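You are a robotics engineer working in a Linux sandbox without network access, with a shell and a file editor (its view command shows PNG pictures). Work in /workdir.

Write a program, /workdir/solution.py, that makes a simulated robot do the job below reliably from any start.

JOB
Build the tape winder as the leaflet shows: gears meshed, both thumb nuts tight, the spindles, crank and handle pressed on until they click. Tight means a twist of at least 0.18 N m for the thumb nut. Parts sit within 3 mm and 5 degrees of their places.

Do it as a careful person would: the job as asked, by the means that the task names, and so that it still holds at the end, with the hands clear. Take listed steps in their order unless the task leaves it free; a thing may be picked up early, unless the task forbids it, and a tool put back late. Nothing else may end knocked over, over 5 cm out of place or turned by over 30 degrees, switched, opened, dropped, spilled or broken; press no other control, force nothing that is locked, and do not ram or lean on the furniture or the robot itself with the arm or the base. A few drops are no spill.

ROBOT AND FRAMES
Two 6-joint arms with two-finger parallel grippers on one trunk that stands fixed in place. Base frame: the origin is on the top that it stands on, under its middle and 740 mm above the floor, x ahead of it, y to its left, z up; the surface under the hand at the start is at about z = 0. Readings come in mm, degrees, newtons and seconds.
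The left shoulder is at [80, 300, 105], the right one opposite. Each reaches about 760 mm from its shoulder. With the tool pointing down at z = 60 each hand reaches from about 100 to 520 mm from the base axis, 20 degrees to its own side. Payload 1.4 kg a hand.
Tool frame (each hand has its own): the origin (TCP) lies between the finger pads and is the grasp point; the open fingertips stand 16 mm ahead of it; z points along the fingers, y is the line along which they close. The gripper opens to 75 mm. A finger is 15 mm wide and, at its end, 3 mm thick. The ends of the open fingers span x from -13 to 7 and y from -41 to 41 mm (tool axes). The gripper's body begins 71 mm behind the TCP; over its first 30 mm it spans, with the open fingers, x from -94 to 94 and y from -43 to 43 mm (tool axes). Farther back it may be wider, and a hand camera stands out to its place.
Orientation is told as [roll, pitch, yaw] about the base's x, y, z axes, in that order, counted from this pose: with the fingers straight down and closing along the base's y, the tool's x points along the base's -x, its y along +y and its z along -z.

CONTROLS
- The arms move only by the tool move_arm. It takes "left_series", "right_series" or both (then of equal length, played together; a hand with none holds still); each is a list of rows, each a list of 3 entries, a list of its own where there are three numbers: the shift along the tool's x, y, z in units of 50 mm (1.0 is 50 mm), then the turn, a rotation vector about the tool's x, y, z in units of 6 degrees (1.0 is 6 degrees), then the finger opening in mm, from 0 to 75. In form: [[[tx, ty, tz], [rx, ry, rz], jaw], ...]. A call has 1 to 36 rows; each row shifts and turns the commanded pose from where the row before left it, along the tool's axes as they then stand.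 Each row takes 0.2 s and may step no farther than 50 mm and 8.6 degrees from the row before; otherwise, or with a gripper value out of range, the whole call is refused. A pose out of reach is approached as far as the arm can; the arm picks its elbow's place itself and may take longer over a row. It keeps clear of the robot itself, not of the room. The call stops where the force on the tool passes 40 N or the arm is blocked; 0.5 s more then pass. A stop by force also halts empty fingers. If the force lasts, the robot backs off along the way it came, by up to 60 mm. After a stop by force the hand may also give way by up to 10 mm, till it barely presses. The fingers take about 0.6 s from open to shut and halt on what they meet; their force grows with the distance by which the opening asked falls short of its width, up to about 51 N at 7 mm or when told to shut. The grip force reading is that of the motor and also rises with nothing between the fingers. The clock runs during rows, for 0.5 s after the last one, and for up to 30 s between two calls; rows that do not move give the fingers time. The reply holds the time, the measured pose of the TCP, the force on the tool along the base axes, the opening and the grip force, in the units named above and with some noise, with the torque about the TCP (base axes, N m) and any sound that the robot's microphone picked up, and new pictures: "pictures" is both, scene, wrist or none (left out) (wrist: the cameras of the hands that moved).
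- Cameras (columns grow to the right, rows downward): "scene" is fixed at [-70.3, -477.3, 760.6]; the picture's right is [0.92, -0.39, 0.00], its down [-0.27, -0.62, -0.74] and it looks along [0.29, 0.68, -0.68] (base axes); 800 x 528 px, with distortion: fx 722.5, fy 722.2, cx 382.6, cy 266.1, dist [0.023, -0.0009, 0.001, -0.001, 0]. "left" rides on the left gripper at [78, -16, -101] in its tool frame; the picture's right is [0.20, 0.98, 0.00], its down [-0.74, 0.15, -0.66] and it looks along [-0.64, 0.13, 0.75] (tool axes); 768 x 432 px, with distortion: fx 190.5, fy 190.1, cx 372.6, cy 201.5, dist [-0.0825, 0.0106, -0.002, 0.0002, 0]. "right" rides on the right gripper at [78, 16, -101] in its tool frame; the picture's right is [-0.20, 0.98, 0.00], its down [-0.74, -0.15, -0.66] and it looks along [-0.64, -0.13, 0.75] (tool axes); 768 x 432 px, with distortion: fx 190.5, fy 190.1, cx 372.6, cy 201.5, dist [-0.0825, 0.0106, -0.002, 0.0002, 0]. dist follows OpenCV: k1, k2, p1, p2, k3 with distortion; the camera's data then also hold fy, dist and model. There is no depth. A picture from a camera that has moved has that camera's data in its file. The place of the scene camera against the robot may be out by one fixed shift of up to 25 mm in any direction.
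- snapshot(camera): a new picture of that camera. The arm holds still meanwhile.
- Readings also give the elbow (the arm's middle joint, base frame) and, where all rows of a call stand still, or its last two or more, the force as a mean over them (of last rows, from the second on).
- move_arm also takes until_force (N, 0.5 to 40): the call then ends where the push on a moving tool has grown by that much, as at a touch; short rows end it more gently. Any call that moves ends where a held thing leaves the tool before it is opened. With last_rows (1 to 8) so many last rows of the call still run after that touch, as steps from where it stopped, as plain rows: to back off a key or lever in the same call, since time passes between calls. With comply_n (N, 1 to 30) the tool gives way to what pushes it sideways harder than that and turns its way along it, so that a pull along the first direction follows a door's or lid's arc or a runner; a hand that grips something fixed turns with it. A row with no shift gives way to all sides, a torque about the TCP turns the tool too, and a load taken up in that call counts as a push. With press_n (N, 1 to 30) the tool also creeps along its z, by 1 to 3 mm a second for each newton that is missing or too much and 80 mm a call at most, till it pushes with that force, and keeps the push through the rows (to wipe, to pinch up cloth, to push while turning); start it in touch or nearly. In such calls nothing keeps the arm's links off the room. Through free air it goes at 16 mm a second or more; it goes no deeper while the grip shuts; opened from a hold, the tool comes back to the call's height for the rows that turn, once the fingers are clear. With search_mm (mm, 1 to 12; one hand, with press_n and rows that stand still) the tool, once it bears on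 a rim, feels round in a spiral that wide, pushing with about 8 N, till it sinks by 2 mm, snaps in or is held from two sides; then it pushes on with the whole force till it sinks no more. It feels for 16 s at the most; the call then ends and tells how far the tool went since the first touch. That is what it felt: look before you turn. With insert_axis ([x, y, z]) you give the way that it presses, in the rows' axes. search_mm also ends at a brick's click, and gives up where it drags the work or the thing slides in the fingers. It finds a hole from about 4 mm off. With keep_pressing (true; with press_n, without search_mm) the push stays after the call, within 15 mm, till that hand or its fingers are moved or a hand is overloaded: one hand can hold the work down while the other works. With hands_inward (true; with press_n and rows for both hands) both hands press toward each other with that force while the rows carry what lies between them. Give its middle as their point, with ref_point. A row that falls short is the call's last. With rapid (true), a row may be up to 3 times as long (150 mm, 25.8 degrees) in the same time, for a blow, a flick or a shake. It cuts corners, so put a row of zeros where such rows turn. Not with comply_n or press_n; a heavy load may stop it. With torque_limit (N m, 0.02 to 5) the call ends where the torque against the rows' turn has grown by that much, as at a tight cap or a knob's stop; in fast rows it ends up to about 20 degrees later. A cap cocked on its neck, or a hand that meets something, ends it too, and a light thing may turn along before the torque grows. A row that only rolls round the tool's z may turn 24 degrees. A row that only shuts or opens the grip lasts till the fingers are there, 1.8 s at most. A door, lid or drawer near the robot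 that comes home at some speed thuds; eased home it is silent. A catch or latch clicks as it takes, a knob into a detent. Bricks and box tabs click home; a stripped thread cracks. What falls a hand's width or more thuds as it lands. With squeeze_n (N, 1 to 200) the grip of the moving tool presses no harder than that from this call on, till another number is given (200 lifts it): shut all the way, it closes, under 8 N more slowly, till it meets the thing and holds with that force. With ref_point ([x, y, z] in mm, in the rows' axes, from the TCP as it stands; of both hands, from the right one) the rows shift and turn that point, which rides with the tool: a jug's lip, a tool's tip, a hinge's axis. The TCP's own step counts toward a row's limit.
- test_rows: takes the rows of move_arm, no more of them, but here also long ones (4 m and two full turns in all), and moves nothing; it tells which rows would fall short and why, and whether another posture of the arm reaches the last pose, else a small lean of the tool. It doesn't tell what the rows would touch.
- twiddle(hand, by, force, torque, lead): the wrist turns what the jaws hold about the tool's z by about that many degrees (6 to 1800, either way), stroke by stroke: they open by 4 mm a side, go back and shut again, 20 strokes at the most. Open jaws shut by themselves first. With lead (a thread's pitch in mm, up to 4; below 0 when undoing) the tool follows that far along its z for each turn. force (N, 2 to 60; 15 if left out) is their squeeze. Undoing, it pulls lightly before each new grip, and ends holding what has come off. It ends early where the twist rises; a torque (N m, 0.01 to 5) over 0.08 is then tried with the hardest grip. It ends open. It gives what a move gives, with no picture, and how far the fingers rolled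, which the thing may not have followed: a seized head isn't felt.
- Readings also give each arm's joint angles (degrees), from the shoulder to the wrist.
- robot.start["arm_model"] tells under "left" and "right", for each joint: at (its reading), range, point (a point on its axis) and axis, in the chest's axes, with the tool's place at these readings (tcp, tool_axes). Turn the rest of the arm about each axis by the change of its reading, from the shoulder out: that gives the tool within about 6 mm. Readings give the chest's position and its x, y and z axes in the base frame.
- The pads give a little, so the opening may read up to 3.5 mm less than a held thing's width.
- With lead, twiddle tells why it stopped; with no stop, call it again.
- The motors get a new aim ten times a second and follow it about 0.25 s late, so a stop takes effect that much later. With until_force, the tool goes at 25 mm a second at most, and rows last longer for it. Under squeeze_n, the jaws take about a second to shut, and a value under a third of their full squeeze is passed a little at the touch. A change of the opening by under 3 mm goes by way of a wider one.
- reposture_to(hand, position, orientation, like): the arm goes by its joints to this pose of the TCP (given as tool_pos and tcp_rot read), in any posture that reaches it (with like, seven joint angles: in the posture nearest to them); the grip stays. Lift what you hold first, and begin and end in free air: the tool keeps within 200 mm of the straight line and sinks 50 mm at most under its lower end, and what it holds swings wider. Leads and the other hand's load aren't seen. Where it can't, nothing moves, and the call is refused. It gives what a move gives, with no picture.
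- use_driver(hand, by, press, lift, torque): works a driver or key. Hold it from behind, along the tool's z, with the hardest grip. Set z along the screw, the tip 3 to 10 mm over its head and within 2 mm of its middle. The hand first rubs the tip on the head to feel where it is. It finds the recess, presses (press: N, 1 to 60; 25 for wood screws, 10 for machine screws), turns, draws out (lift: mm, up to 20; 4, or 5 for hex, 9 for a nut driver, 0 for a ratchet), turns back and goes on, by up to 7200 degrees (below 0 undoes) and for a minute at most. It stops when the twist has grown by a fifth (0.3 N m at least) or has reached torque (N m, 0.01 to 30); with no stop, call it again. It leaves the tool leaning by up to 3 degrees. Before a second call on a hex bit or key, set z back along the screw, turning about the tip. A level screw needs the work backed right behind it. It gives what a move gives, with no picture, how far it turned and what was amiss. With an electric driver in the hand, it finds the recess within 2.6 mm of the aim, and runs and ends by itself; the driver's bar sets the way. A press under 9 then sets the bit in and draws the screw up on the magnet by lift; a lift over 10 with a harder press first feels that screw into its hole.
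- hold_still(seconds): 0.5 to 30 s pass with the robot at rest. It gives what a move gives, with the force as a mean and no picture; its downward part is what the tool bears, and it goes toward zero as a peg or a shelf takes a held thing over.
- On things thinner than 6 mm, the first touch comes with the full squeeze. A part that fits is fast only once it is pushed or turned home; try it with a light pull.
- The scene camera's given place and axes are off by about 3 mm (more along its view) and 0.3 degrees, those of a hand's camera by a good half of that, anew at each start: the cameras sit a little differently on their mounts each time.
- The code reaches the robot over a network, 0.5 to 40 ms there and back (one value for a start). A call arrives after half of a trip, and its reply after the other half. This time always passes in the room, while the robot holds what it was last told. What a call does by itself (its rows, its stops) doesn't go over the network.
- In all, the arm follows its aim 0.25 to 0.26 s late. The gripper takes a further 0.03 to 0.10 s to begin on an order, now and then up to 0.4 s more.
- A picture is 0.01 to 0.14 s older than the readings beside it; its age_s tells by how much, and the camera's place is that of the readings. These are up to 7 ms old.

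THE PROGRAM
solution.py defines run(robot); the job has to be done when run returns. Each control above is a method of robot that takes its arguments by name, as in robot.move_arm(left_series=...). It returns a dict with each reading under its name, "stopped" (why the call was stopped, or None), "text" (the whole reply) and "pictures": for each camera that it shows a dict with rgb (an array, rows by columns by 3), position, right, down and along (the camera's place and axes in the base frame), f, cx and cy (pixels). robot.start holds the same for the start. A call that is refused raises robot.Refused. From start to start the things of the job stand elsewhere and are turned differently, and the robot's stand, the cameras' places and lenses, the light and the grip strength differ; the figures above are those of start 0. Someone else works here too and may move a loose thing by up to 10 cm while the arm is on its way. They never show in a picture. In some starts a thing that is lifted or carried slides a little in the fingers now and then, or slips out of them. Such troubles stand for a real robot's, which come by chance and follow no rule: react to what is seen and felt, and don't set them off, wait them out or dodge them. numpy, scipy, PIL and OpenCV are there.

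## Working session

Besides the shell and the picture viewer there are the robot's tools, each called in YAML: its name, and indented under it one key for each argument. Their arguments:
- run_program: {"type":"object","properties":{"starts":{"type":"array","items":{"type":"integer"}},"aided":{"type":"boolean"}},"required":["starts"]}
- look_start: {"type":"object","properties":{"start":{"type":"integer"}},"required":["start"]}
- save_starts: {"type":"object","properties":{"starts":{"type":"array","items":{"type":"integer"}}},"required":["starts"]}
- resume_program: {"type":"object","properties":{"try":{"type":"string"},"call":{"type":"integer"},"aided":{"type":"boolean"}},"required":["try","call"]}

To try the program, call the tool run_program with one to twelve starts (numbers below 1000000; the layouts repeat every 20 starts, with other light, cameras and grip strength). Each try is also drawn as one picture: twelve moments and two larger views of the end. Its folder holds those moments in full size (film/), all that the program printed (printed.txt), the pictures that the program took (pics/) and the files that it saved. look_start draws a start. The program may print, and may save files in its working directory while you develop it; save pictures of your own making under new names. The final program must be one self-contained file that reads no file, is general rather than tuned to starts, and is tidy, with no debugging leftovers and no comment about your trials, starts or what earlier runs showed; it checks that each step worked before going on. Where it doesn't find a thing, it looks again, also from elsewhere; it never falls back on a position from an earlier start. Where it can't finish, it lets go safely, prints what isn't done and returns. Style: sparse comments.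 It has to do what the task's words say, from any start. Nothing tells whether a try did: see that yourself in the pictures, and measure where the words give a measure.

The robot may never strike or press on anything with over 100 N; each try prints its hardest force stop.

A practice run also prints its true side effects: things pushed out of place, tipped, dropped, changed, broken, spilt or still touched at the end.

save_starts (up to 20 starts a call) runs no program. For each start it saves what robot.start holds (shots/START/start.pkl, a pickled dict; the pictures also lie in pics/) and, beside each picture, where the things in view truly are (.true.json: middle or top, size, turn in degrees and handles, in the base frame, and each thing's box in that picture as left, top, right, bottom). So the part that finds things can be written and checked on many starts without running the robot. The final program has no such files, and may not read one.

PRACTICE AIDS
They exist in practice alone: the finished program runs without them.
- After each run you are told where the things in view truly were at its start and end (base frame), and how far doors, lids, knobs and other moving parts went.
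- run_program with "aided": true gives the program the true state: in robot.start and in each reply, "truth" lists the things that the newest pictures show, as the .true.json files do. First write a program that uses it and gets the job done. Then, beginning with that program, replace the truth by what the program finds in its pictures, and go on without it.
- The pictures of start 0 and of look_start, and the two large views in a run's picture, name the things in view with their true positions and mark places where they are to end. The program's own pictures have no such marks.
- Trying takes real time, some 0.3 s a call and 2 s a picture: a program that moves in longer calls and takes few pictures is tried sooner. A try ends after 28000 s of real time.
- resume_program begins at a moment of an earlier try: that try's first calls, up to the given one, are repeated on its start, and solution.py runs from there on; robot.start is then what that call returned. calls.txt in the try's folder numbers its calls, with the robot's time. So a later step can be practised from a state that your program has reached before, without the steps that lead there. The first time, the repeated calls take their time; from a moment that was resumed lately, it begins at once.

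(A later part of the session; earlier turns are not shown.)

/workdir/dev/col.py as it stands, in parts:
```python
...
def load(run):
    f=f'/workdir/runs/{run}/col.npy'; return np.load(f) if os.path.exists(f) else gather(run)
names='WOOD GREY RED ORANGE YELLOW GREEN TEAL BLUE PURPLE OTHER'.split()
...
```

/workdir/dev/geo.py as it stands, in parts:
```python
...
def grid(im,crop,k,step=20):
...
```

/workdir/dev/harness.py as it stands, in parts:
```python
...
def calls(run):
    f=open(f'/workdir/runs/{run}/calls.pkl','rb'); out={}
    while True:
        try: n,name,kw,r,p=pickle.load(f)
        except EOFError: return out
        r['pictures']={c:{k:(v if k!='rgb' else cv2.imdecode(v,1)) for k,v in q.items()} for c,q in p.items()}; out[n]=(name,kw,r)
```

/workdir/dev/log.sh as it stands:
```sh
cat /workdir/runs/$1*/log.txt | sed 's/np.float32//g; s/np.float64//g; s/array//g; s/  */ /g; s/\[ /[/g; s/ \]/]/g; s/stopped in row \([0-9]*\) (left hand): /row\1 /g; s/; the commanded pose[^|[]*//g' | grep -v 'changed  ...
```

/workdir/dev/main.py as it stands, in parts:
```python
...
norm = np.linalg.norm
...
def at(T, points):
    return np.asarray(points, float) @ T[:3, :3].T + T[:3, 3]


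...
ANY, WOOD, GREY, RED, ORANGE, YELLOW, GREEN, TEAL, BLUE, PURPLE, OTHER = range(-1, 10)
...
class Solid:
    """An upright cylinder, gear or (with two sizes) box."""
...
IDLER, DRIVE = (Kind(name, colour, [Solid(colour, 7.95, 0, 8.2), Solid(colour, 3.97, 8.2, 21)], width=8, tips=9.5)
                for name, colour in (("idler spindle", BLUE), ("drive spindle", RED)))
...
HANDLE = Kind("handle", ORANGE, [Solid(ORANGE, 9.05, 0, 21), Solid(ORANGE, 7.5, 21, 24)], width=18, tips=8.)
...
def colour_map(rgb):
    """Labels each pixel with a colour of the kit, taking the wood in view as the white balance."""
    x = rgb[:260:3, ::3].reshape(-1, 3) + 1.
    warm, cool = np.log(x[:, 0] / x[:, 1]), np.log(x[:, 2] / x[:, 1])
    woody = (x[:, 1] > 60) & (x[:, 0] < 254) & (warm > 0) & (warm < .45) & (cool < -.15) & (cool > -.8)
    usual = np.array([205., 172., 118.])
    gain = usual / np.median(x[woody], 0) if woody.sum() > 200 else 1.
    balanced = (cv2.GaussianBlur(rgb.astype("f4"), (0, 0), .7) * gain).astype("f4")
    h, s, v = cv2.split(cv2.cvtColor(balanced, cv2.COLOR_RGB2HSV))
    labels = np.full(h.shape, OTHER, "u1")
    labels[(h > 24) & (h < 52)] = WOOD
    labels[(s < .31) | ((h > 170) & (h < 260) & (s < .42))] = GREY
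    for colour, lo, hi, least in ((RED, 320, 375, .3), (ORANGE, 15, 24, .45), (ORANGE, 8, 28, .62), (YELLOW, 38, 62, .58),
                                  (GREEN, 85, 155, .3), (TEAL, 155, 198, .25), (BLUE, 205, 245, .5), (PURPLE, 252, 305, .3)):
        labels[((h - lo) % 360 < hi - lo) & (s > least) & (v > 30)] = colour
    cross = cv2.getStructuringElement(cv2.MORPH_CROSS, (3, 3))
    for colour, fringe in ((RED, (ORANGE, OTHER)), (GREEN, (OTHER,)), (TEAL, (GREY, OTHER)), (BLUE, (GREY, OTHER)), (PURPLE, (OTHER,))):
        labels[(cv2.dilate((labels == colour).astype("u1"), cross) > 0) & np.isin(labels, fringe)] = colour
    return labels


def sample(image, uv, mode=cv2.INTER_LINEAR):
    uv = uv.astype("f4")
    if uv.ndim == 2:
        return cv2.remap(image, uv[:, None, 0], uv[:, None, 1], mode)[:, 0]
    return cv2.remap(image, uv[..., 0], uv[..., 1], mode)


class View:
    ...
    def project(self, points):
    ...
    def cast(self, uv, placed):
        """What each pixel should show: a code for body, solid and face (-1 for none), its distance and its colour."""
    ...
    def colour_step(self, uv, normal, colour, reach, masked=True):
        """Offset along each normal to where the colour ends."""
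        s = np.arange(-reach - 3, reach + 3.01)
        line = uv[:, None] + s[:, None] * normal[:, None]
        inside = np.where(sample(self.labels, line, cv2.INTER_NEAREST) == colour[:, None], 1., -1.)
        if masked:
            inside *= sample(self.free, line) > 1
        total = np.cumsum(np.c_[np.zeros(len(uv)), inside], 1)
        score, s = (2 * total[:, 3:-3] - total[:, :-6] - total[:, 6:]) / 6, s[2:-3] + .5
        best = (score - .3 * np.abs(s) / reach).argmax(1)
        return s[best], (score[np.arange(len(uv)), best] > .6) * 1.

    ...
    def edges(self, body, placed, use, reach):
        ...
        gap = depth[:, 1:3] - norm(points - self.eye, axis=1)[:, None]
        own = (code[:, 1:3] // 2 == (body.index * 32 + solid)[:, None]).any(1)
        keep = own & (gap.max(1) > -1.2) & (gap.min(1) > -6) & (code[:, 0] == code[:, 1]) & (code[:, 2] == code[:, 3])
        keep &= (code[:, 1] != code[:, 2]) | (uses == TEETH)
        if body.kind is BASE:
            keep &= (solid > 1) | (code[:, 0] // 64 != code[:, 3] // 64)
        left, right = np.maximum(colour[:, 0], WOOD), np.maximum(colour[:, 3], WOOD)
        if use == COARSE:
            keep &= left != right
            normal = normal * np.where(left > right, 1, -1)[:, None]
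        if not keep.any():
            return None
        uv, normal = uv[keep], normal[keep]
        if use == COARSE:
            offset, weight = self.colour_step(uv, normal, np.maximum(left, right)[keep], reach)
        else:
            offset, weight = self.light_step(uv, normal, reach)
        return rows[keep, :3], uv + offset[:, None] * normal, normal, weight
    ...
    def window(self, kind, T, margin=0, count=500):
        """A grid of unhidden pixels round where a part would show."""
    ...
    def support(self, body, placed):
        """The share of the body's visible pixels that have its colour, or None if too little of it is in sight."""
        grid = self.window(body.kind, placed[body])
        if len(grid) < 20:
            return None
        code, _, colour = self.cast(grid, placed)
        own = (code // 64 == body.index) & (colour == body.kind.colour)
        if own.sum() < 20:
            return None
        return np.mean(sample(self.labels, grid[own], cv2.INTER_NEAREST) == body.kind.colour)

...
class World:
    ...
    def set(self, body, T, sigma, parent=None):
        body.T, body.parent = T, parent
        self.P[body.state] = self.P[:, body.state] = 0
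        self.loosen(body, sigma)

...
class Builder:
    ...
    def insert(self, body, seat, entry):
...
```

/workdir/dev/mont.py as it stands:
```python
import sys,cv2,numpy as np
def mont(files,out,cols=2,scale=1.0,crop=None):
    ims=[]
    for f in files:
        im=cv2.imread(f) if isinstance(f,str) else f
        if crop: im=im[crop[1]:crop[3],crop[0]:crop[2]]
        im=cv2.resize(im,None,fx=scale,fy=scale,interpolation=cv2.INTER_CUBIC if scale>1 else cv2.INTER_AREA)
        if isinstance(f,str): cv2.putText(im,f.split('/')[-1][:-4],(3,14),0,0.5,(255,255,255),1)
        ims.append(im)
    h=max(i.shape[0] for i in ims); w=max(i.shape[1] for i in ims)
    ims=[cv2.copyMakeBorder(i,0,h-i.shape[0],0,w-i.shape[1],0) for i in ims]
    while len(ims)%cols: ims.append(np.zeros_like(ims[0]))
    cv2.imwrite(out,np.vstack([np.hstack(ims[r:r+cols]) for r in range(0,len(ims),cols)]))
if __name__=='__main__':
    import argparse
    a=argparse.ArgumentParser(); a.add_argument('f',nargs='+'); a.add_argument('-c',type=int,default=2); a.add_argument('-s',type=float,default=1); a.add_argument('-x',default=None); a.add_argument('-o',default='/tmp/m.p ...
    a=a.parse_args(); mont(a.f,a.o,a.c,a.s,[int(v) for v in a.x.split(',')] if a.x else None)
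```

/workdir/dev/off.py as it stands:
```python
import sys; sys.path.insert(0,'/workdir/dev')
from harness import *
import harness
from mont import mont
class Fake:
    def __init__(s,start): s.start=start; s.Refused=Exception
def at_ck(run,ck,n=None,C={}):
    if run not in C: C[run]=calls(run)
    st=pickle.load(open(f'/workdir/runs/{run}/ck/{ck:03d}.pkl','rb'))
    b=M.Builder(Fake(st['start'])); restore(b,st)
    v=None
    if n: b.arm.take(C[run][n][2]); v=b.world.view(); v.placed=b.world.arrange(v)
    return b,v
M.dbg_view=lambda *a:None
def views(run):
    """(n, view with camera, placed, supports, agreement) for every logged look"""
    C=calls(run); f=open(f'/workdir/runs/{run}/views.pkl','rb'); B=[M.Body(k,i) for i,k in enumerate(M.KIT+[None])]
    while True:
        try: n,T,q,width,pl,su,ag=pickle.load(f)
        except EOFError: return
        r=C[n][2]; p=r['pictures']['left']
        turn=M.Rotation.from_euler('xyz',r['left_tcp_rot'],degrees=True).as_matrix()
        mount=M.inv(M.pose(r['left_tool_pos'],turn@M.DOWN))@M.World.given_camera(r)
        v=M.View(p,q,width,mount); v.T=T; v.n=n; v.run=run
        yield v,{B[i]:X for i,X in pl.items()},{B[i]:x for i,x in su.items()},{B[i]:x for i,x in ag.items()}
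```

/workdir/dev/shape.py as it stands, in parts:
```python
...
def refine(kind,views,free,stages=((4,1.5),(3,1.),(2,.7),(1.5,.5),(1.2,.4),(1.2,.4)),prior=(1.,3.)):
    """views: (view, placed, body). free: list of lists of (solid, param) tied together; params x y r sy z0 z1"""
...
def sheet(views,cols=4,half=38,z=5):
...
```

View /workdir/start0/pics/000_scene.png

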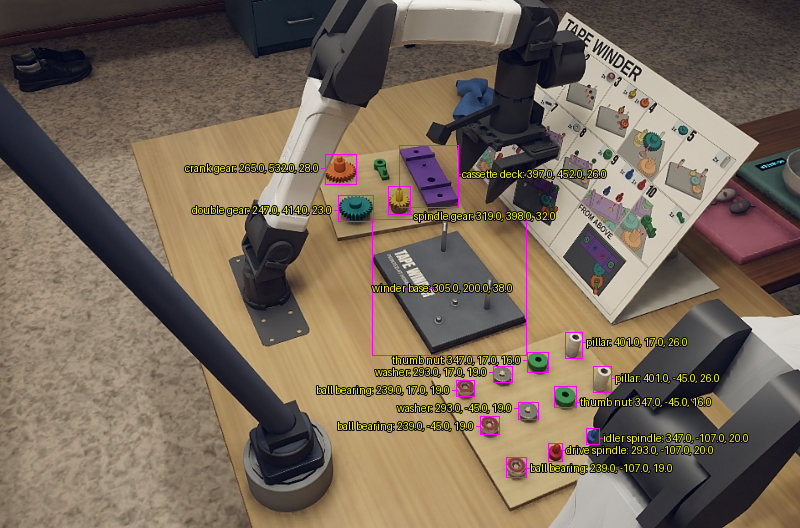

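```bash
cd /workdir; sh dev/log.sh 009_start24 170 | grep -v "align\|at grip\|^found" | awk '/grip spindle gear/,/placed double gear/'; echo; grep -n -i "mesh\|double" runs/006_start0/log.txt runs/007_start*/log.txt | cut -c1-170 | head -40
```

```text
grip spindle gear 0.08 21.54 0.0 [-21.53 12.77 107.64 59.58 90. 0.01]
 held 10.6 60.1 [-0.02 0.03 39.77]
 in hand 10.6 [-0.16 0.04 40.] [0.02 0.71 -20.39] 0.95 0.91
 over [-0.22 0.59 11.24 0.27 -0.21 -0.09]
 press 6 True [-1.0, 0.6, -0.7] [-1. -0.5 -10.4] [0.2 -1.14 -5.62]
 in [-1.14 -0.2 0.81 -0.01 -0.12 -0.09]
 left at [-0.05 0.04 -0.62 0. -0.07 0.76] 0.88 0.77
== placed spindle gear call 55 t=144.9 real=192
grip crank gear 0.08 51.38 0.0 [-51.37 15.93 106.41 57.66 90. 0.02]
 held 18.3 60.3 [0.73 0.09 28.59]
 in hand 18.3 [1.17 0.16 29.23] [0.34 0.44 -57.11] 0.89 0.89
 over [-0.07 0.35 11. -0.1 0.22 0.02]
 press 6 True [0.5, -1.3, 1.6] [0.1 -0.3 -11.1] [1.26 -1.42 -6.9]
 in [0.13 0.12 -0.11 -0.1 0.22 0.12]
 left at [0.03 0.13 0.17 -0.12 -0.16 0.5] 0.84 0.89
== placed crank gear call 64 t=171.5 real=223
grip double gear 0.08 29.54 0.0 [-29.53 -0.63 123.5 57.12 90. 0.02]
 held 18.2 59.9 [0.78 -0.27 37.24]
 pic71 nu [-0.11 -0.46 0.28] spind2:0.1/0.0
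 in hand 18.2 [1. -0.21 37.31] [-0.14 0.59 -33.88] 0.86 0.86
 over [-0.22 0.5 14.87 0.13 -0.18 -0.1]
 press 6 True [-1.5, 0.8, 0.5] [-3.1 -0.4 -7.8] [-1.88 -1.05 -3.33]
 in [-3.57 -0.48 6.96 -0.12 0.36 -0.32]
 mesh [-3.57 -0.48 6.96 -0.12 0.36 -0.32] [-1.5, 0.8, 0.5]
 mesh [-5.36 2.65 6.44 0.04 1.49 -11.73] [-3.3, 3.0, 2.2]
 mesh [-6.44 4.39 6.72 0.44 2.1 -23.62] [-2.5, 2.3, 3.8]
 mesh [-3.96 4.92 6.75 0.4 1.66 -35.77] [-2.8, 1.9, 3.3]
 mesh [-2.23 5.17 6.48 0.41 1.14 -47.43] [-2.9, 3.3, 2.0]
 mesh [-2.05 3.46 6.46 0.43 0.81 -32.47] [1.6, -3.3, 3.7]
 mesh [-1.66 1.66 6.23 -0.05 0.72 -16.39] [2.6, -1.5, 3.4]
 mesh [-1.15 0.28 6.02 -0.27 0.5 -0.32] [2.4, -1.9, 4.1]
 mesh [1.31 0.04 0.93 -0.07 0.48 15.55] [2.6, -1.9, 0.0]
 press 8 True [-2.6, -1.2, -0.7] [-0.6 0.2 -0.5] [1.42 -0.66 -2.4]
 in [0.33 0.08 0.34 -0.18 1.01 15.72]
 pic84 nu [0.39 -0.12 0.03] spind2:0.2/0.0
 left at [0.08 0.08 1.36 -0.24 0.16 16.18] 0.95 0.87
== placed double gear call 84 t=212.5 real=296

runs/006_start0/log.txt:88:grip double gear 0.07 31.05 0.0 [-31.04  -0.74 123.61  57.13  90.     0.01]
runs/007_start0/log.txt:11:found double gear 0.91 [259.29 408.28   9.  ] -4.06 [np.float32(0.7)]
runs/007_start4/log.txt:11:found double gear 0.93 [213.63 400.84   9.  ] -2.38 [np.float32(0.7)]
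```

```bash
cd /workdir; sh dev/log.sh 009_start20 210 | grep -v "align\|at grip\|^found" | tail -32; python3 -c "
import pickle
s=pickle.load(open('runs/009_start20/start.pkl','rb')); print(s['arm_model']['left']['range']); print([k for k in s])"
```

```text
 step3 t 400.1 F [-3.4, 1.0, 0.2] T [-0.22, 0.0, 0.07] w 23.9 51.3 q6 29.28 lag [0.28 0.87 -0.29 0.39 0.38 -0.46] tool-rod [1.31 -0.54 22.01]
 step4 t 401.3 F [-1.3, 0.5, 0.9] T [-0.28, 0.02, 0.09] w 23.9 50.8 q6 28.59 lag [0.27 0.91 0.24 0.43 0.36 -0.67] tool-rod [1.48 -0.72 21.8]
 step5 t 402.4 F [-2.9, 0.5, -0.5] T [-0.2, 0.05, 0.08] w 23.9 51.1 q6 27.85 lag [0.31 0.88 -0.08 0.43 0.42 -0.83] tool-rod [1.26 -0.71 21.82]
nut [0.49 0.16 -1.52 0.48 -0.97 14.38] 0.87 base [292.36 191.41] -0.98
 step6 t 404.2 F [-2.4, 0.3, 0.7] T [0.08, -0.01, 0.08] w 23.9 51.9 q6 27.0 lag [0.3 0.95 0.09 0.46 0.26 -0.89] tool-rod [1.55 -0.57 22.06]
 step7 t 405.4 F [-2.3, 0.8, 0.5] T [-0.19, 0.06, 0.06] w 23.9 50.7 q6 25.94 lag [0.26 1.04 -0.05 0.54 0.17 -0.72] tool-rod [1.41 -0.55 22.16]
 step8 t 406.5 F [-3.4, 1.2, -0.2] T [-0.31, 0.04, 0.11] w 23.9 51.3 q6 24.9 lag [0.22 0.94 -0.3 0.46 0.09 -0.57] tool-rod [1.58 -0.63 22.16]
nut [0.49 0.11 -1.62 0.5 -0.91 14.38] 0.78 base [292.42 191.49] -0.96
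 step9 t 408.2 F [-4.1, 0.9, 0.9] T [0.12, -0.11, 0.05] w 24.0 50.9 q6 22.36 lag [0.27 0.7 -0.06 0.18 -0.12 -0.71] tool-rod [1.71 -0.42 21.9]
 step10 t 409.4 F [0.2, -1.8, 4.5] T [0.0, 0.15, 0.1] w 24.0 50.9 q6 19.87 lag [0.28 0.83 0.64 -0.12 -0.13 -0.9] tool-rod [2.2 -0.95 21.57]
 step11 t 410.5 F [-4.2, 1.8, -0.2] T [-0.11, -0.11, 0.04] w 24.0 51.2 q6 17.21 lag [0.19 0.75 0.04 0.25 -0.07 -0.89] tool-rod [1.33 -0.86 21.81]
nut [0.49 0.1 -1.81 0.51 -0.85 14.38] 0.84 base [292.38 191.3] -0.98
 step12 t 412.3 F [1.7, -1.1, 3.7] T [-0.22, 0.1, 0.09] w 24.0 51.7 q6 14.52 lag [0.25 0.98 0.19 0.22 -0.13 -0.8] tool-rod [1.91 -0.77 21.45]
 step13 t 413.5 F [-2.3, 0.9, -0.1] T [-0.02, -0.04, 0.08] w 24.0 51.2 q6 11.65 lag [0.17 1.03 -0.48 0.66 -0.1 -0.58] tool-rod [1.32 -1.07 21.55]
 step14 t 414.6 F [-3.9, 1.9, 0.2] T [0.01, -0.16, 0.06] w 24.0 51.3 q6 9.16 lag [0.13 0.79 -0.23 0.4 0.01 -0.73] tool-rod [1.26 -1.18 21.38]
nut [0.5 0.1 -1.64 0.56 -0.84 14.38] 0.89 base [292.43 191.24] -1.04
 step15 t 416.4 F [3.1, -2.2, 3.9] T [0.06, 0.22, 0.09] w 23.9 51.3 q6 6.78 lag [0.27 0.92 0.53 0.32 -0.11 -1.01] tool-rod [1.76 -0.91 21.58]
 step16 t 417.5 F [-2.3, 0.0, 1.4] T [-0.2, 0.03, 0.06] w 23.9 50.8 q6 3.96 lag [0.16 0.87 0.07 0.46 -0.05 -0.83] tool-rod [1.18 -1.19 21.68]
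 step17 t 418.6 F [0.8, -0.5, 2.8] T [-0.11, 0.22, 0.09] w 23.9 50.8 q6 1.23 lag [0.15 0.93 0.44 0.6 0.04 -0.73] tool-rod [1.1 -1.37 21.46]
 pic141 nu [1. -0.29 0.14] spind2:0.3/0.0
nut [0.47 0.02 -1.23 0.58 -0.87 14.38] 0.82 base [292.45 191.49] -1.13
 step18 t 420.7 F [0.4, -0.5, 2.1] T [-0.11, 0.1, 0.12] w 23.9 51.0 q6 -1.41 lag [0.14 0.82 0.25 0.55 0.24 -0.73] tool-rod [1.13 -1.55 21.62]
 step19 t 421.9 F [-0.1, -1.7, 3.6] T [-0.1, 0.05, 0.07] w 23.9 50.8 q6 -4.11 lag [0.21 0.78 0.59 0.54 0.3 -0.67] tool-rod [1.25 -1.44 21.52]
 step20 t 423.0 F [1.3, -2.4, 1.8] T [-0.01, -0.14, 0.05] w 23.9 51.0 q6 -6.78 lag [0.25 0.43 0.64 0.48 0.35 -0.63] tool-rod [1.39 -1.22 21.71]
nut [0.45 -0.07 -0.7 0.57 -0.97 14.38] 0.92 base [292.48 192.09] -1.03
 step21 t 424.7 F [3.4, -3.4, 1.6] T [-0.07, -0.1, 0.08] w 23.9 50.8 q6 -9.5 lag [0.08 -0.08 0.46 0.66 0.3 -0.62] tool-rod [0.87 -1.91 21.83]
 step22 t 425.9 F [1.7, -1.7, 3.5] T [-0.11, 0.08, 0.09] w 23.9 50.6 q6 -11.9 lag [0.14 0.48 0.6 0.55 0.33 -0.86] tool-rod [0.92 -1.99 21.64]
 step23 t 427.0 F [5.4, -4.8, 2.4] T [-0.1, 0.16, 0.09] w 23.9 50.7 q6 -14.62 lag [-0.08 -0.59 0.57 0.59 0.27 -0.78] tool-rod [0.47 -2.81 22.07]
nut [0.36 -0.22 -0.5 0.45 -0.94 14.38] 0.81 base [292.42 191.7] -1.12
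open t 428.7 F [3.6, -3.5, 1.4] T [-0.04, 0.05, 0.02] w 39.6 0.1 q6 -15.24 lag [0.03 -0.57 0.53 0.27 -0. -0.16] tool-rod [0.69 0.3 22.08]
nut [0.24 -0.35 -0.6 0.29 -0.81 14.39] 0.91 base [292.44 192.06] -1.13
nut [0.2 -0.38 -1.07 0.37 -0.75 14.38] 0.92 base [292.49 191.8] -1.23
[[-148.0, 173.0], [-88.0, 118.0], [0.0, 0.0], [2.0, 175.0], [-88.0, 88.0], [2.0, 178.0], [-118.0, 118.0]]
['stopped', 'text', 'time', 'left_tool_pos', 'left_tcp_rot', 'left_force', 'left_torque', 'left_grip_width', 'left_grasp_force', 'left_joint angles', 'left_elbow', 'right_tool_pos', 'right_tcp_rot', 'right_force', 'right_torque', 'right_grip_width', 'right_grasp_force', 'right_joint angles', 'right_elbow', 'chest position', 'chest axes', 'pictures', 'arm_model']
```

```bash
cd /workdir; sed -n 86,125p runs/006_start0/log.txt | sed 's/  */ /g' | cut -c1-200; ls runs/009_start24 runs/009_start24/film
```

```text
== placed call 97 t=251.9 real=157
teal yaw on tray -2.5 -9.59
grip double gear 0.07 31.05 0.0 [-31.04 -0.74 123.61 57.13 90. 0.01]
 [98 t=259.4] move_arm {} None stops so far: 1, the hardest at 40 N [-0.1, -0.5, 1.8]
 pic98 nu [-0.35 -0.21 0.36] spind2:0.0/0.0
 [99 t=262.7] move_arm {} None stops so far: 1, the hardest at 40 N [1.4, -0.1, 2.6]
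 align [-0.41 -1.06 0.4 ] [ 0.01 -0.09 -0.22]
 [100 t=264.8] move_arm {} None stops so far: 1, the hardest at 40 N [1.5, -0.6, 1.1]
 align [-0.11 0.14 0.2 ] [-0.14 0.17 -0.02]
 [101 t=266.4] move_arm {} None stops so far: 1, the hardest at 40 N [-0.3, -0.2, 0.8]
 at grip [ 0.14 0.34 -1.11]
 [102 t=267.3] move_arm {} None stops so far: 1, the hardest at 40 N [0.5, 0.1, 2.7]
 at grip [ 0.04 0.25 -0.72]
 [103 t=268.2] move_arm {} None stops so far: 1, the hardest at 40 N [0.9, 0.5, 2.7]
 at grip [ 0.04 0.25 -0.62]
 [104 t=269.2] move_arm {} None stops so far: 1, the hardest at 40 N [0.3, -0.4, 3.5]
 [105 t=270.3] move_arm {} None stops so far: 1, the hardest at 40 N [0.4, 0.7, 4.5]
 pic105 nu [-0.43 -0.11 0.28] crank5:0.8/0.3
 held 18.1 50.6 [-0.06 0.24 38.06]
 [106 t=272.4] move_arm {} None stops so far: 1, the hardest at 40 N [1.9, 0.2, -2.7]
== picked call 106 t=272.4 real=192
yaw 0.98
 [107 t=279.4] move_arm {} None stops so far: 1, the hardest at 40 N [0.2, 0.2, 0.8]
 pic107 nu [-0.2 -0.12 -0.01] 
 in hand 18.1 [-0.11 0.27 37.67] [ 0.05 0.35 -33.44]
 [108 t=282.3] move_arm {} None stops so far: 1, the hardest at 40 N [1.2, 0.0, 1.9]
 align [0.23 0.36 0.74] [ 0.25 -0.06 0.19]
 [109 t=284.5] move_arm {} None stops so far: 1, the hardest at 40 N [0.9, -0.1, 1.2]
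 align [0.43 0.06 0.24] [-0.2 0.23 -0.13]
 [110 t=286.6] move_arm {} None stops so far: 1, the hardest at 40 N [-1.1, -0.2, 0.3]
 align [-0.17 -0.74 0.54] [-0.02 -0.37 0.09]
 [111 t=288.8] move_arm {} None stops so far: 1, the hardest at 40 N [-0.7, -1.0, 0.6]
 align [0.13 1.16 0.14] [0.02 0.27 0.07]
 [112 t=289.5] move_arm {} None stops so far: 1, the hardest at 40 N [-0.7, -0.4, 2.4]
 pic112 nu [-0.13 -0.12 -0.09] 
 over [ 0.19 -1.05 14.28 0.03 -0.36 0.11]
== over call 112 t=289.5 real=233
 state [ 0.19 -1.05 14.28 0.03 -0.36 0.11] yaw -85.84 upper -71.43 lower -143.39 -54.82 -91.66
 [113 t=291.7] move_arm {} None stops so far: 1, the hardest at 40 N [-0.5, -1.3, 3.4]
 sunk 7 [ 0.88 -1.14 8.91 0.03 -0.36 0.11] [-0.5, -1.3, 3.4]
runs/009_start24:
calls.pkl
calls.txt
ck
col.npy
film
film.png
log.txt
ov
pics
printed.txt
solution.py
start.pkl
views.pkl

runs/009_start24/film:
00_0s.png
01_23s.png
02_42s.png
03_61s.png
04_81s.png
05_104s.png
06_131s.png
07_163s.png
08_201s.png
09_238s.png
10_281s.png
11_324s.png
```

```bash
cd /workdir; sed -n 126,160p runs/006_start0/log.txt | grep -v "move_arm" | sed 's/  */ /g' | cut -c1-160; python3 - <<'E'
import sys; sys.path.insert(0,'/workdir/dev')
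from off import *
C=calls('009_start24')
ims=[]
for n in (71,84):
    im=C[n][2]['pictures']['left']['rgb'][120:290,280:500,::-1]
    ims.append(cv2.resize(im,None,fx=3,fy=3,interpolation=cv2.INTER_CUBIC))
print([ (n,list(C[n][2]['pictures'])) for n in range(70,86) if C[n][2]['pictures']])
mont(ims,'/tmp/m.png',2)
E
```

```text
 state [ 0.88 -1.14 8.91 0.03 -0.36 0.11] yaw -85.84 upper -46.73 lower -166.41 -54.82 -91.66
 pic114 nu [-0.35 -0.14 0.04] 
 state [ 1.16 -1.18 8.68 0.07 -0.55 0.19] yaw -85.76 upper -35.15 lower 178.89 -55.01 -91.41
 pic115 nu [-0.21 0.07 0.19] 
 state [ 0.96 -0.6 8.5 -0.18 -0.64 4.5 ] yaw -81.45 upper 166.51 lower 146.13 -54.3 -91.36
 pic116 nu [-0.05 -0.06 0.18] 
 state [ 1.26 -0.71 8.37 -0.05 -0.98 9.6 ] yaw -76.35 upper 51.6 lower 35.41 -54.52 -90.69
 pic117 nu [ 0.21 -0.55 0.31] 
 state [ 0.66 0.21 2.59 0.42 -0.69 14.69] yaw -71.26 upper -53.85 lower 21.94 -60.05 -90.96
 pic118 nu [-0.02 -0.3 0.42] 
 state [ 0.82 -0.09 -0.2 0.3 -0.77 14.69] yaw -71.26 upper -24.51 lower -0.26 -60.56 -90.83
 pic120 nu [ 0.43 -0.56 -0.17] 
 left at [-0.02 0.04 -0.18 -0.22 0.12 14.01]
== placed call 120 t=307.2 real=293
[(71, ['left']), (84, ['left']), (85, ['left'])]
```

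View /tmp/m.png

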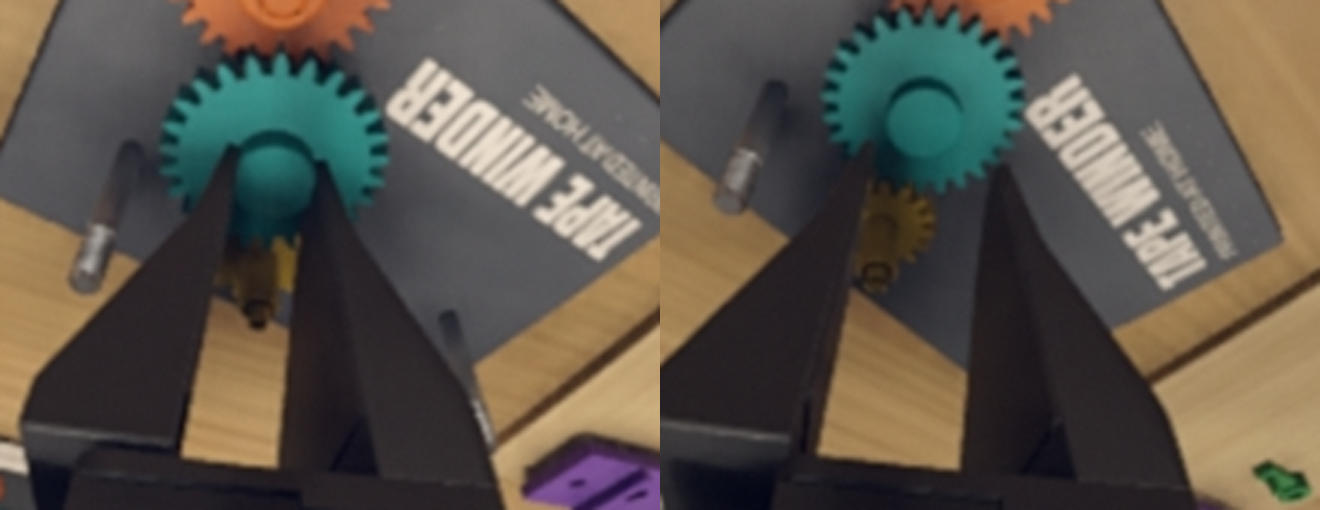

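```bash
cd /workdir; python3 - <<'E'
import re
p='src/c_view.py'; s=open(p).read()
s=s.replace('''((RED, 320, 375, .3), (ORANGE, 15, 24, .45), (ORANGE, 8, 28, .62), (YELLOW, 38, 62, .58),''','''((RED, 320, 375, .3), (ORANGE, 15, 24, .45), (ORANGE, 8, 29, .56), (YELLOW, 29, 62, .58),''')
s=s.replace('''def sample(image, uv''','''def alike(labels, colour):
    """Orange looks red in the shade."""
    return np.where(labels == ORANGE, RED, labels) == np.where(colour == ORANGE, RED, colour)


def sample(image, uv''')
s=s.replace('''np.where(sample(self.labels, line, cv2.INTER_NEAREST) == colour[:, None], 1., -1.)''','''np.where(alike(sample(self.labels, line, cv2.INTER_NEAREST), colour[:, None]), 1., -1.)''')
s=s.replace('''return np.mean(sample(self.labels, grid[own], cv2.INTER_NEAREST) == body.kind.colour)''','''return np.mean(alike(sample(self.labels, grid[own], cv2.INTER_NEAREST), body.kind.colour))''')
s=s.replace('''            keep &= left != right
''','''            keep &= ~alike(left, right)
''')
open(p,'w').write(s)
E
grep -n "gone" runs/009*/log.txt
python3 - <<'E'
import sys; sys.path.insert(0,'/workdir/dev')
from off import *
from main import *
for run in ('009_start20','009_start24'):
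    prev=None; ims=[]
    for v,pl,su,ag in views(run):
        for o,s in su.items():
            if s is not None and s<.45:
                T=pl.get(o, prev.get(o) if prev else None)
                if T is None: print(run,v.n,o.kind.name,'no pose'); continue
                P={**pl,o:T}; g=v.window(o.kind,T); code,_,col=v.cast(g,P) if len(g) else (np.zeros(0),0,np.zeros(0))
                print(run,v.n,o.kind.name,o.index,'old %.2f'%s,'new',v.support(o,P),'uv',v.project(at(T,[o.kind.middle]))[0].round(),'own',((code//64==o.index)&(col==o.kind.colour)).sum(),'dist',norm(T[:3,3]-v.eye).round())
        prev={**(prev or {}),**pl}
E
```

```text
runs/009_start20/log.txt:28:gone spindle gear 2
runs/009_start24/log.txt:66:gone bearing 6
runs/009_start24/log.txt:82:gone spindle gear 2
runs/009_start24/log.txt:223:gone handle 17
009_start20 3 pillar 13 old 0.29 new 0.2916666666666667 uv [379. 266.] own 24 dist 389.0
009_start20 7 spindle gear 2 old 0.00 new 0.8727272727272727 uv [868. 152.] own 110 dist 431.0
009_start20 47 spindle gear 2 old 0.13 new 0.7513812154696132 uv [355. 265.] own 181 dist 330.0
009_start20 47 double gear 4 old 0.30 new 0.29545454545454547 uv [395. 269.] own 44 dist 358.0
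009_start20 141 spindle gear 2 old 0.35 new 0.9425981873111783 uv [812.  13.] own 331 dist 307.0
009_start24 1 bearing 6 old 0.30 new 0.3 uv [88. 52.] own 80 dist 368.0
009_start24 28 spindle gear 2 old 0.16 new 0.9294871794871795 uv [903. -11.] own 312 dist 277.0
009_start24 28 bearing 6 old 0.00 new 0.05128205128205128 uv [212. 253.] own 39 dist 342.0
009_start24 38 spindle gear 2 old 0.00 new 0.7560975609756098 uv [1005.   55.] own 41 dist 303.0
009_start24 71 spindle gear 2 old 0.10 new 0.1864406779661017 uv [366. 208.] own 118 dist 191.0
009_start24 84 spindle gear 2 old 0.22 new 0.27702702702702703 uv [353. 196.] own 148 dist 198.0
009_start24 109 spindle gear 2 old 0.43 new 0.5352112676056338 uv [381. 232.] own 71 dist 225.0
009_start24 117 handle 17 old 0.05 new 0.9871794871794872 uv [369. 184.] own 312 dist 145.0
009_start24 119 crank gear 3 old 0.42 new 0.9878048780487805 uv [398. 160.] own 246 dist 197.0
009_start24 119 idler spindle 15 old 0.35 new 0.3492063492063492 uv [303. 213.] own 63 dist 422.0
009_start24 124 idler spindle 15 old 0.34 new 0.34375 uv [304. 207.] own 64 dist 426.0
```

```bash
cd /workdir; python3 - <<'E'
import sys; sys.path.insert(0,'/workdir/dev')
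from col import *
for run in ('009_start24','009_start20'):
    D=load(run); bal=(D[:,1:4]*[205,172,118]/D[:,4:7]).astype('f4'); hsv=cv2.cvtColor(bal[None],cv2.COLOR_RGB2HSV)[0]
    for c in (0,4,3):
      for lo,hi in ((0,50),(50,80),(80,120),(120,999)):
        m=(D[:,0]==c)&(hsv[:,2]>=lo)&(hsv[:,2]<hi); P=[2,10,50,90,98]
        if m.sum()>20: print(run[-2:],names[c],lo,m.sum(),'h',np.percentile(hsv[m,0],P).round(),'s',np.percentile(hsv[m,1],P).round(2))
E
```

```text
24 WOOD 0 151 h [  3.   7. 223. 347. 357.] s [0.11 0.18 0.25 0.37 0.46]
24 WOOD 50 677 h [  8.  17.  25.  68. 353.] s [0.17 0.26 0.33 0.41 0.49]
24 WOOD 80 1512 h [23. 27. 32. 36. 53.] s [0.27 0.34 0.4  0.47 0.54]
24 WOOD 120 41468 h [34. 36. 39. 41. 42.] s [0.33 0.36 0.39 0.46 0.49]
24 YELLOW 0 37 h [  8.  17.  26.  34. 304.] s [0.12 0.24 0.34 0.45 0.49]
24 YELLOW 50 416 h [28. 30. 35. 40. 47.] s [0.36 0.44 0.54 0.66 0.74]
24 YELLOW 80 679 h [32. 34. 38. 42. 44.] s [0.56 0.61 0.68 0.78 0.83]
24 YELLOW 120 2497 h [39. 41. 45. 47. 49.] s [0.61 0.67 0.73 0.78 0.8 ]
24 ORANGE 0 34 h [255. 259. 283. 344. 346.] s [0.34 0.43 0.51 0.59 0.61]
24 ORANGE 50 156 h [  0.   1. 349. 359. 360.] s [0.24 0.49 0.59 0.63 0.66]
24 ORANGE 80 905 h [ 3.  6. 11. 16. 20.] s [0.51 0.62 0.69 0.74 0.78]
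24 ORANGE 120 5938 h [12. 14. 20. 25. 27.] s [0.54 0.58 0.72 0.78 0.8 ]
20 WOOD 0 81 h [  8.  16. 260. 333. 353.] s [0.09 0.15 0.27 0.41 0.48]
20 WOOD 50 626 h [ 16.  22.  29.  43. 347.] s [0.09 0.25 0.35 0.42 0.49]
20 WOOD 80 1453 h [26. 29. 33. 37. 43.] s [0.27 0.35 0.41 0.47 0.53]
20 WOOD 120 35579 h [34. 37. 39. 41. 42.] s [0.34 0.36 0.39 0.46 0.49]
20 YELLOW 50 95 h [22. 28. 31. 34. 36.] s [0.5  0.57 0.65 0.72 0.78]
20 YELLOW 80 595 h [31. 32. 35. 39. 41.] s [0.62 0.65 0.7  0.78 0.85]
20 YELLOW 120 1489 h [37. 41. 45. 47. 48.] s [0.61 0.67 0.74 0.8  0.83]
20 ORANGE 50 50 h [  1.   1.   7. 358. 360.] s [0.49 0.51 0.63 0.69 0.74]
20 ORANGE 80 339 h [ 4.  7. 12. 17. 22.] s [0.55 0.66 0.72 0.77 0.81]
20 ORANGE 120 2515 h [13. 15. 20. 27. 28.] s [0.62 0.69 0.77 0.81 0.82]
```

```bash
cd /workdir; python3 - <<'E'
import json,glob
f=sorted(glob.glob('shots/0/**/*scene.true.json',recursive=True))+sorted(glob.glob('shots/0/**/*right.true.json',recursive=True))+sorted(glob.glob('shots/0/**/*left.true.json',recursive=True))
seen=set()
for g in f:
    d=json.load(open(g)); d=d if isinstance(d,list) else d.get('things',d)
    for t in d:
        if t['name'] not in seen: seen.add(t['name']); print({k:v for k,v in t.items() if k!='box'})
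E
python3 - <<'E'
import sys; sys.path.insert(0,'/workdir/dev')
from shape import *
V={}
for run in ('009_start20','009_start24'):
    for v,pl,su,ag in views(run):
        for o in pl:
            if o.kind in (HANDLE,IDLER,DRIVE) and norm(pl[o][:3,3]-v.eye)<230 and (o.kind is HANDLE or (su.get(o) or 0)>.5): V.setdefault(o.kind,[]).append((v,dict(pl),o))
print({k.name:[v[0].n for v in x] for k,x in V.items()})
sheet(V[HANDLE][:4]+V[DRIVE][:4],4,26,5)
E
```

```text
{'name': 'winder base', 'centre': [305.0, 200.0, 38.0], 'size': [210.0, 150.0, 75.0], 'yaw': -90.0, 'tilt': 0, 'foot_top_z': [0.0, 75.0]}
{'name': 'ball bearing', 'centre': [239.0, 17.0, 19.0], 'size': [22.0, 21.0, 7.0], 'yaw': -90.0, 'tilt': 0, 'foot_top_z': [15.0, 22.0]}
{'name': 'crank gear', 'centre': [265.0, 532.0, 28.0], 'size': [56.0, 56.0, 38.0], 'yaw': -98.0, 'tilt': 0, 'foot_top_z': [9.0, 47.0]}
{'name': 'double gear', 'centre': [247.0, 414.0, 23.0], 'size': [56.0, 56.0, 28.0], 'yaw': -98.0, 'tilt': 0, 'foot_top_z': [9.0, 37.0]}
{'name': 'spindle gear', 'centre': [319.0, 398.0, 32.0], 'size': [36.0, 36.0, 46.0], 'yaw': -98.0, 'tilt': 0, 'foot_top_z': [9.0, 55.0]}
{'name': 'cassette deck', 'centre': [397.0, 452.0, 26.0], 'size': [168.0, 54.0, 16.0], 'yaw': -98.0, 'tilt': 0, 'foot_top_z': [18.0, 34.0]}
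{'name': 'pillar', 'centre': [401.0, 17.0, 26.0], 'size': [16.0, 15.0, 34.0], 'yaw': -90.0, 'tilt': 0, 'foot_top_z': [9.0, 43.0]}
{'name': 'washer', 'centre': [293.0, 17.0, 19.0], 'size': [24.0, 23.0, 2.0], 'yaw': -90.0, 'tilt': 0, 'foot_top_z': [18.0, 20.0]}
{'name': 'thumb nut', 'centre': [347.0, 17.0, 16.0], 'size': [26.0, 25.0, 14.0], 'yaw': -90.0, 'tilt': 0, 'foot_top_z': [9.0, 23.0]}
{'name': 'drive spindle', 'centre': [293.0, -107.0, 20.0], 'size': [16.0, 16.0, 21.0], 'yaw': -90.0, 'tilt': 0, 'foot_top_z': [9.0, 30.0]}
{'name': 'idler spindle', 'centre': [347.0, -107.0, 20.0], 'size': [16.0, 16.0, 21.0], 'yaw': -90.0, 'tilt': 0, 'foot_top_z': [9.0, 30.0]}
{'idler spindle': [7, 12, 20, 26, 62, 66, 32, 33, 36, 85, 92, 93, 94, 97, 114, 117], 'handle': [7, 12, 20, 26, 32, 33, 36, 85, 94, 97, 114, 119, 124], 'drive spindle': [20, 26, 48, 53, 62, 66, 18, 22, 31, 32, 33, 36, 85, 92, 93, 94, 97, 99, 103, 113]}
```

View /tmp/m.png

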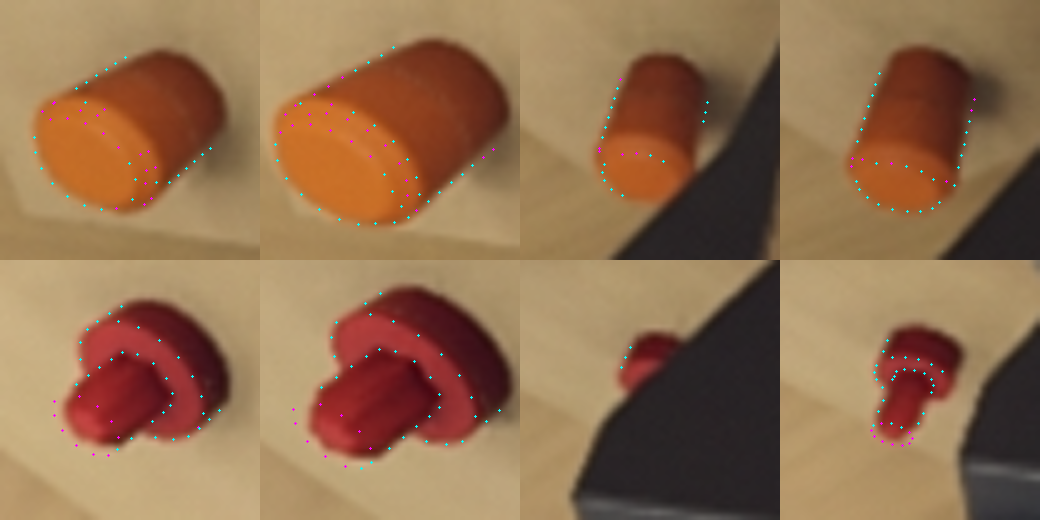

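```bash
cd /workdir; grep -rh -A3 '"handle\|crank handle' shots/*/pics/*.true.json 2>/dev/null | head -0; python3 - <<'E'
import json,glob
seen=set()
for g in glob.glob('shots/*/**/*.true.json',recursive=True):
    d=json.load(open(g)); d=d if isinstance(d,list) else d.get('things',d)
    for t in d:
        if t['name'] not in seen:
            seen.add(t['name'])
            if 'crank' in t['name'] or 'handle' in t['name'] or t['name'] not in 'winder base ball bearing double gear spindle gear cassette deck pillar washer thumb nut drive spindle idler spindle': print({k:v for k,v in t.items() if k!='box'})
E
python3 - <<'E'
import sys; sys.path.insert(0,'/workdir/dev')
from shape import *
HANDLE.solids[:]=[Solid(ORANGE,9.05,0,22.5),Solid(ORANGE,7.5,22.5,24)]
for k in (IDLER,DRIVE): k.solids[:]=[Solid(k.colour,7.95,0,8.2),Solid(k.colour,3.97,8.2,18),Solid(k.colour,2,18,21,edges=0)]
V={}
for run in ('009_start20','009_start24'):
    for v,pl,su,ag in views(run):
        for o in pl:
            if o.kind in (HANDLE,IDLER,DRIVE) and norm(pl[o][:3,3]-v.eye)<230 and (v.support(o,pl) or 0)>.6: V.setdefault(o.kind,[]).append((v,dict(pl),o))
refine(HANDLE,V[HANDLE],[[(0,'r')],[(0,'z1'),(1,'z0')],[(1,'r')]],prior=(1.,3.))
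refine(DRIVE,V[DRIVE],[[(0,'r')],[(0,'z1'),(1,'z0')],[(1,'r')],[(1,'z1'),(2,'z0')]])
refine(IDLER,V[IDLER],[[(0,'r')],[(0,'z1'),(1,'z0')],[(1,'r')],[(1,'z1'),(2,'z0')]])
sheet(V[HANDLE][:2]+V[HANDLE][-4:]+V[DRIVE][:2]+V[DRIVE][-4:],6,22,4)
E
```

```text
{'name': 'crank gear', 'centre': [243.0, 495.0, 28.0], 'size': [56.0, 56.0, 38.0], 'yaw': -86.0, 'tilt': 0, 'foot_top_z': [9.0, 47.0]}
handle 13 views 418 0.42 sd [0.03 0.11 0.06]
   9.0 0.0 21.05 0.0 0.0
   7.62 21.05 24.0 0.0 0.0
drive spindle 18 views 593 0.21 sd [0.03 0.16 0.03 0.18]
   8.04 0.0 8.13 0.0 0.0
   4.06 8.13 18.03 0.0 0.0
   2.0 18.03 21.0 0.0 0.0
idler spindle 16 views 567 0.18 sd [0.02 0.18 0.02 0.19]
   8.02 0.0 8.28 0.0 0.0
   4.08 8.28 18.38 0.0 0.0
   2.0 18.38 21.0 0.0 0.0
```

View /tmp/m.png

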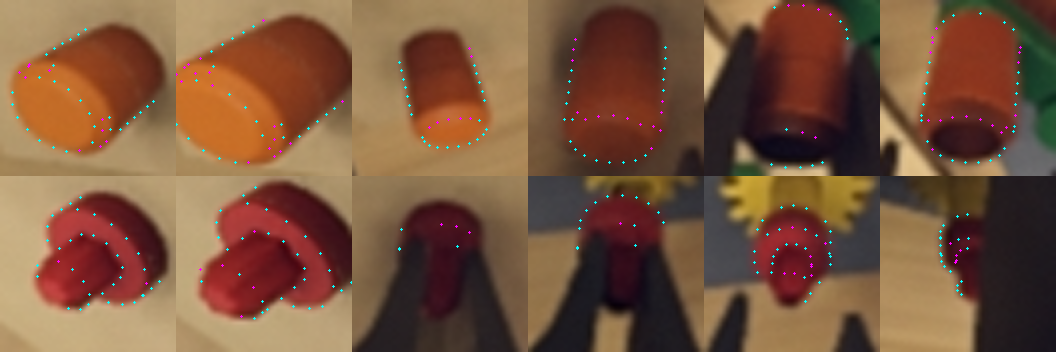

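```bash
cd /workdir; python3 - <<'E'
import sys; sys.path.insert(0,'/workdir/dev')
from shape import *
for init in ((22.5,8.3,23.5),(24,8.3,25),(21,8.3,22)):
    HANDLE.solids[:]=[Solid(ORANGE,9.05,0,init[0]),Solid(ORANGE,init[1],init[0],init[2])]
    V=[]
    for run in ('009_start20','009_start24'):
        for v,pl,su,ag in views(run):
            for o in pl:
                if o.kind is HANDLE and norm(pl[o][:3,3]-v.eye)<230 and (v.support(o,pl) or 0)>.6: V.append((v,dict(pl),o))
    refine(HANDLE,V,[[(0,'r')],[(0,'z1'),(1,'z0')],[(1,'r')],[(1,'z1')]],prior=(1.5,3.))
    if init[0]==22.5: sheet(V[:2]+V[-4:],6,26,4)
E
```

```text
handle 13 views 395 0.39 sd [0.03 0.21 0.06 0.17]
   8.93 0.0 21.44 0.0 0.0
   7.65 21.44 24.46 0.0 0.0
handle 13 views 505 0.43 sd [0.03 0.18 0.05 0.16]
   9.11 0.0 21.57 0.0 0.0
   7.31 21.57 24.61 0.0 0.0
handle 13 views 388 0.34 sd [0.03 0.27 0.04 0.21]
   8.9 0.0 21.44 0.0 0.0
   9.62 21.44 22.2 0.0 0.0
```

View /tmp/m.png

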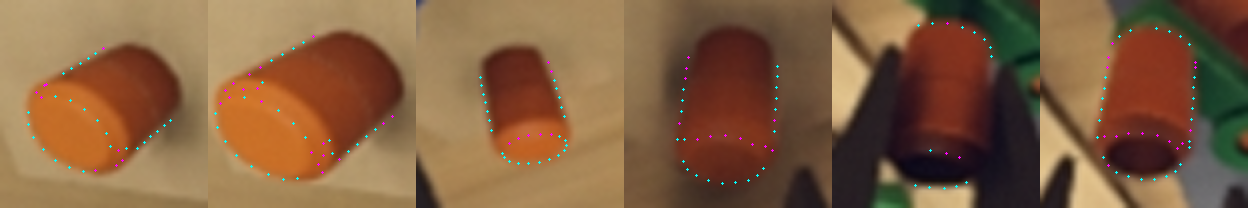

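```bash
cd /workdir; python3 - <<'E'
import sys; sys.path.insert(0,'/workdir/dev')
from shape import *
for init in ((20.5,7.5,22),(22.5,7.5,24),(19,7.5,21)):
    HANDLE.solids[:]=[Solid(ORANGE,9.0,0.11,init[0]),Solid(ORANGE,init[1],init[0],init[2])]
    V=[]
    for run in ('009_start20','009_start24'):
        for v,pl,su,ag in views(run):
            for o in pl:
                if o.kind is HANDLE and norm(pl[o][:3,3]-v.eye)<230 and (v.support(o,pl) or 0)>.6: V.append((v,dict(pl),o))
    refine(HANDLE,V,[[(0,'r')],[(0,'z1'),(1,'z0')],[(1,'r')],[(1,'z1')]],prior=(2.5,3.))
    if init[0]==20.5: sheet(V[:2]+V[-4:],6,26,4)
E
```

```text
handle 13 views 539 0.34 sd [0.04 1.5  0.04 0.09]
   8.7 0.11 22.85 0.0 0.0
   9.65 22.78 22.92 0.0 0.0
handle 13 views 510 0.35 sd [0.04 0.13 0.06 0.09]
   8.73 0.11 21.91 0.0 0.0
   7.55 21.91 25.18 0.0 0.0
handle 13 views 479 0.31 sd [0.04 0.37 0.04 0.1 ]
   8.68 0.11 22.35 0.0 0.0
   9.6 22.35 23.1 0.0 0.0
```

```bash
cd /workdir; python3 - <<'E'
import sys; sys.path.insert(0,'/workdir/dev')
from shape import *
HANDLE.solids[:]=[Solid(ORANGE,8.,0.11,6),Solid(ORANGE,8.4,6,12),Solid(ORANGE,9.,12,17),Solid(ORANGE,9.5,17,22.7),Solid(ORANGE,7.5,22.7,25)]
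V=[]
for run in ('009_start20','009_start24'):
    for v,pl,su,ag in views(run):
        for o in pl:
            if o.kind is HANDLE and norm(pl[o][:3,3]-v.eye)<230 and (v.support(o,pl) or 0)>.6: V.append((v,dict(pl),o))
refine(HANDLE,V,[[(0,'r')],[(1,'r')],[(2,'r')],[(3,'r')],[(3,'z1'),(4,'z0')],[(4,'r')],[(4,'z1')]],prior=(2.5,3.))
sheet(V[:2]+V[-4:],6,26,4)
E
```

```text
handle 13 views 945 0.35 sd [0.04 0.05 0.05 0.04 0.09 0.05 0.09]
   8.22 0.11 6.0 0.0 0.0
   8.59 6.0 12.0 0.0 0.0
   9.01 12.0 17.0 0.0 0.0
   9.43 17.0 22.98 0.0 0.0
   7.47 22.98 25.59 0.0 0.0
```

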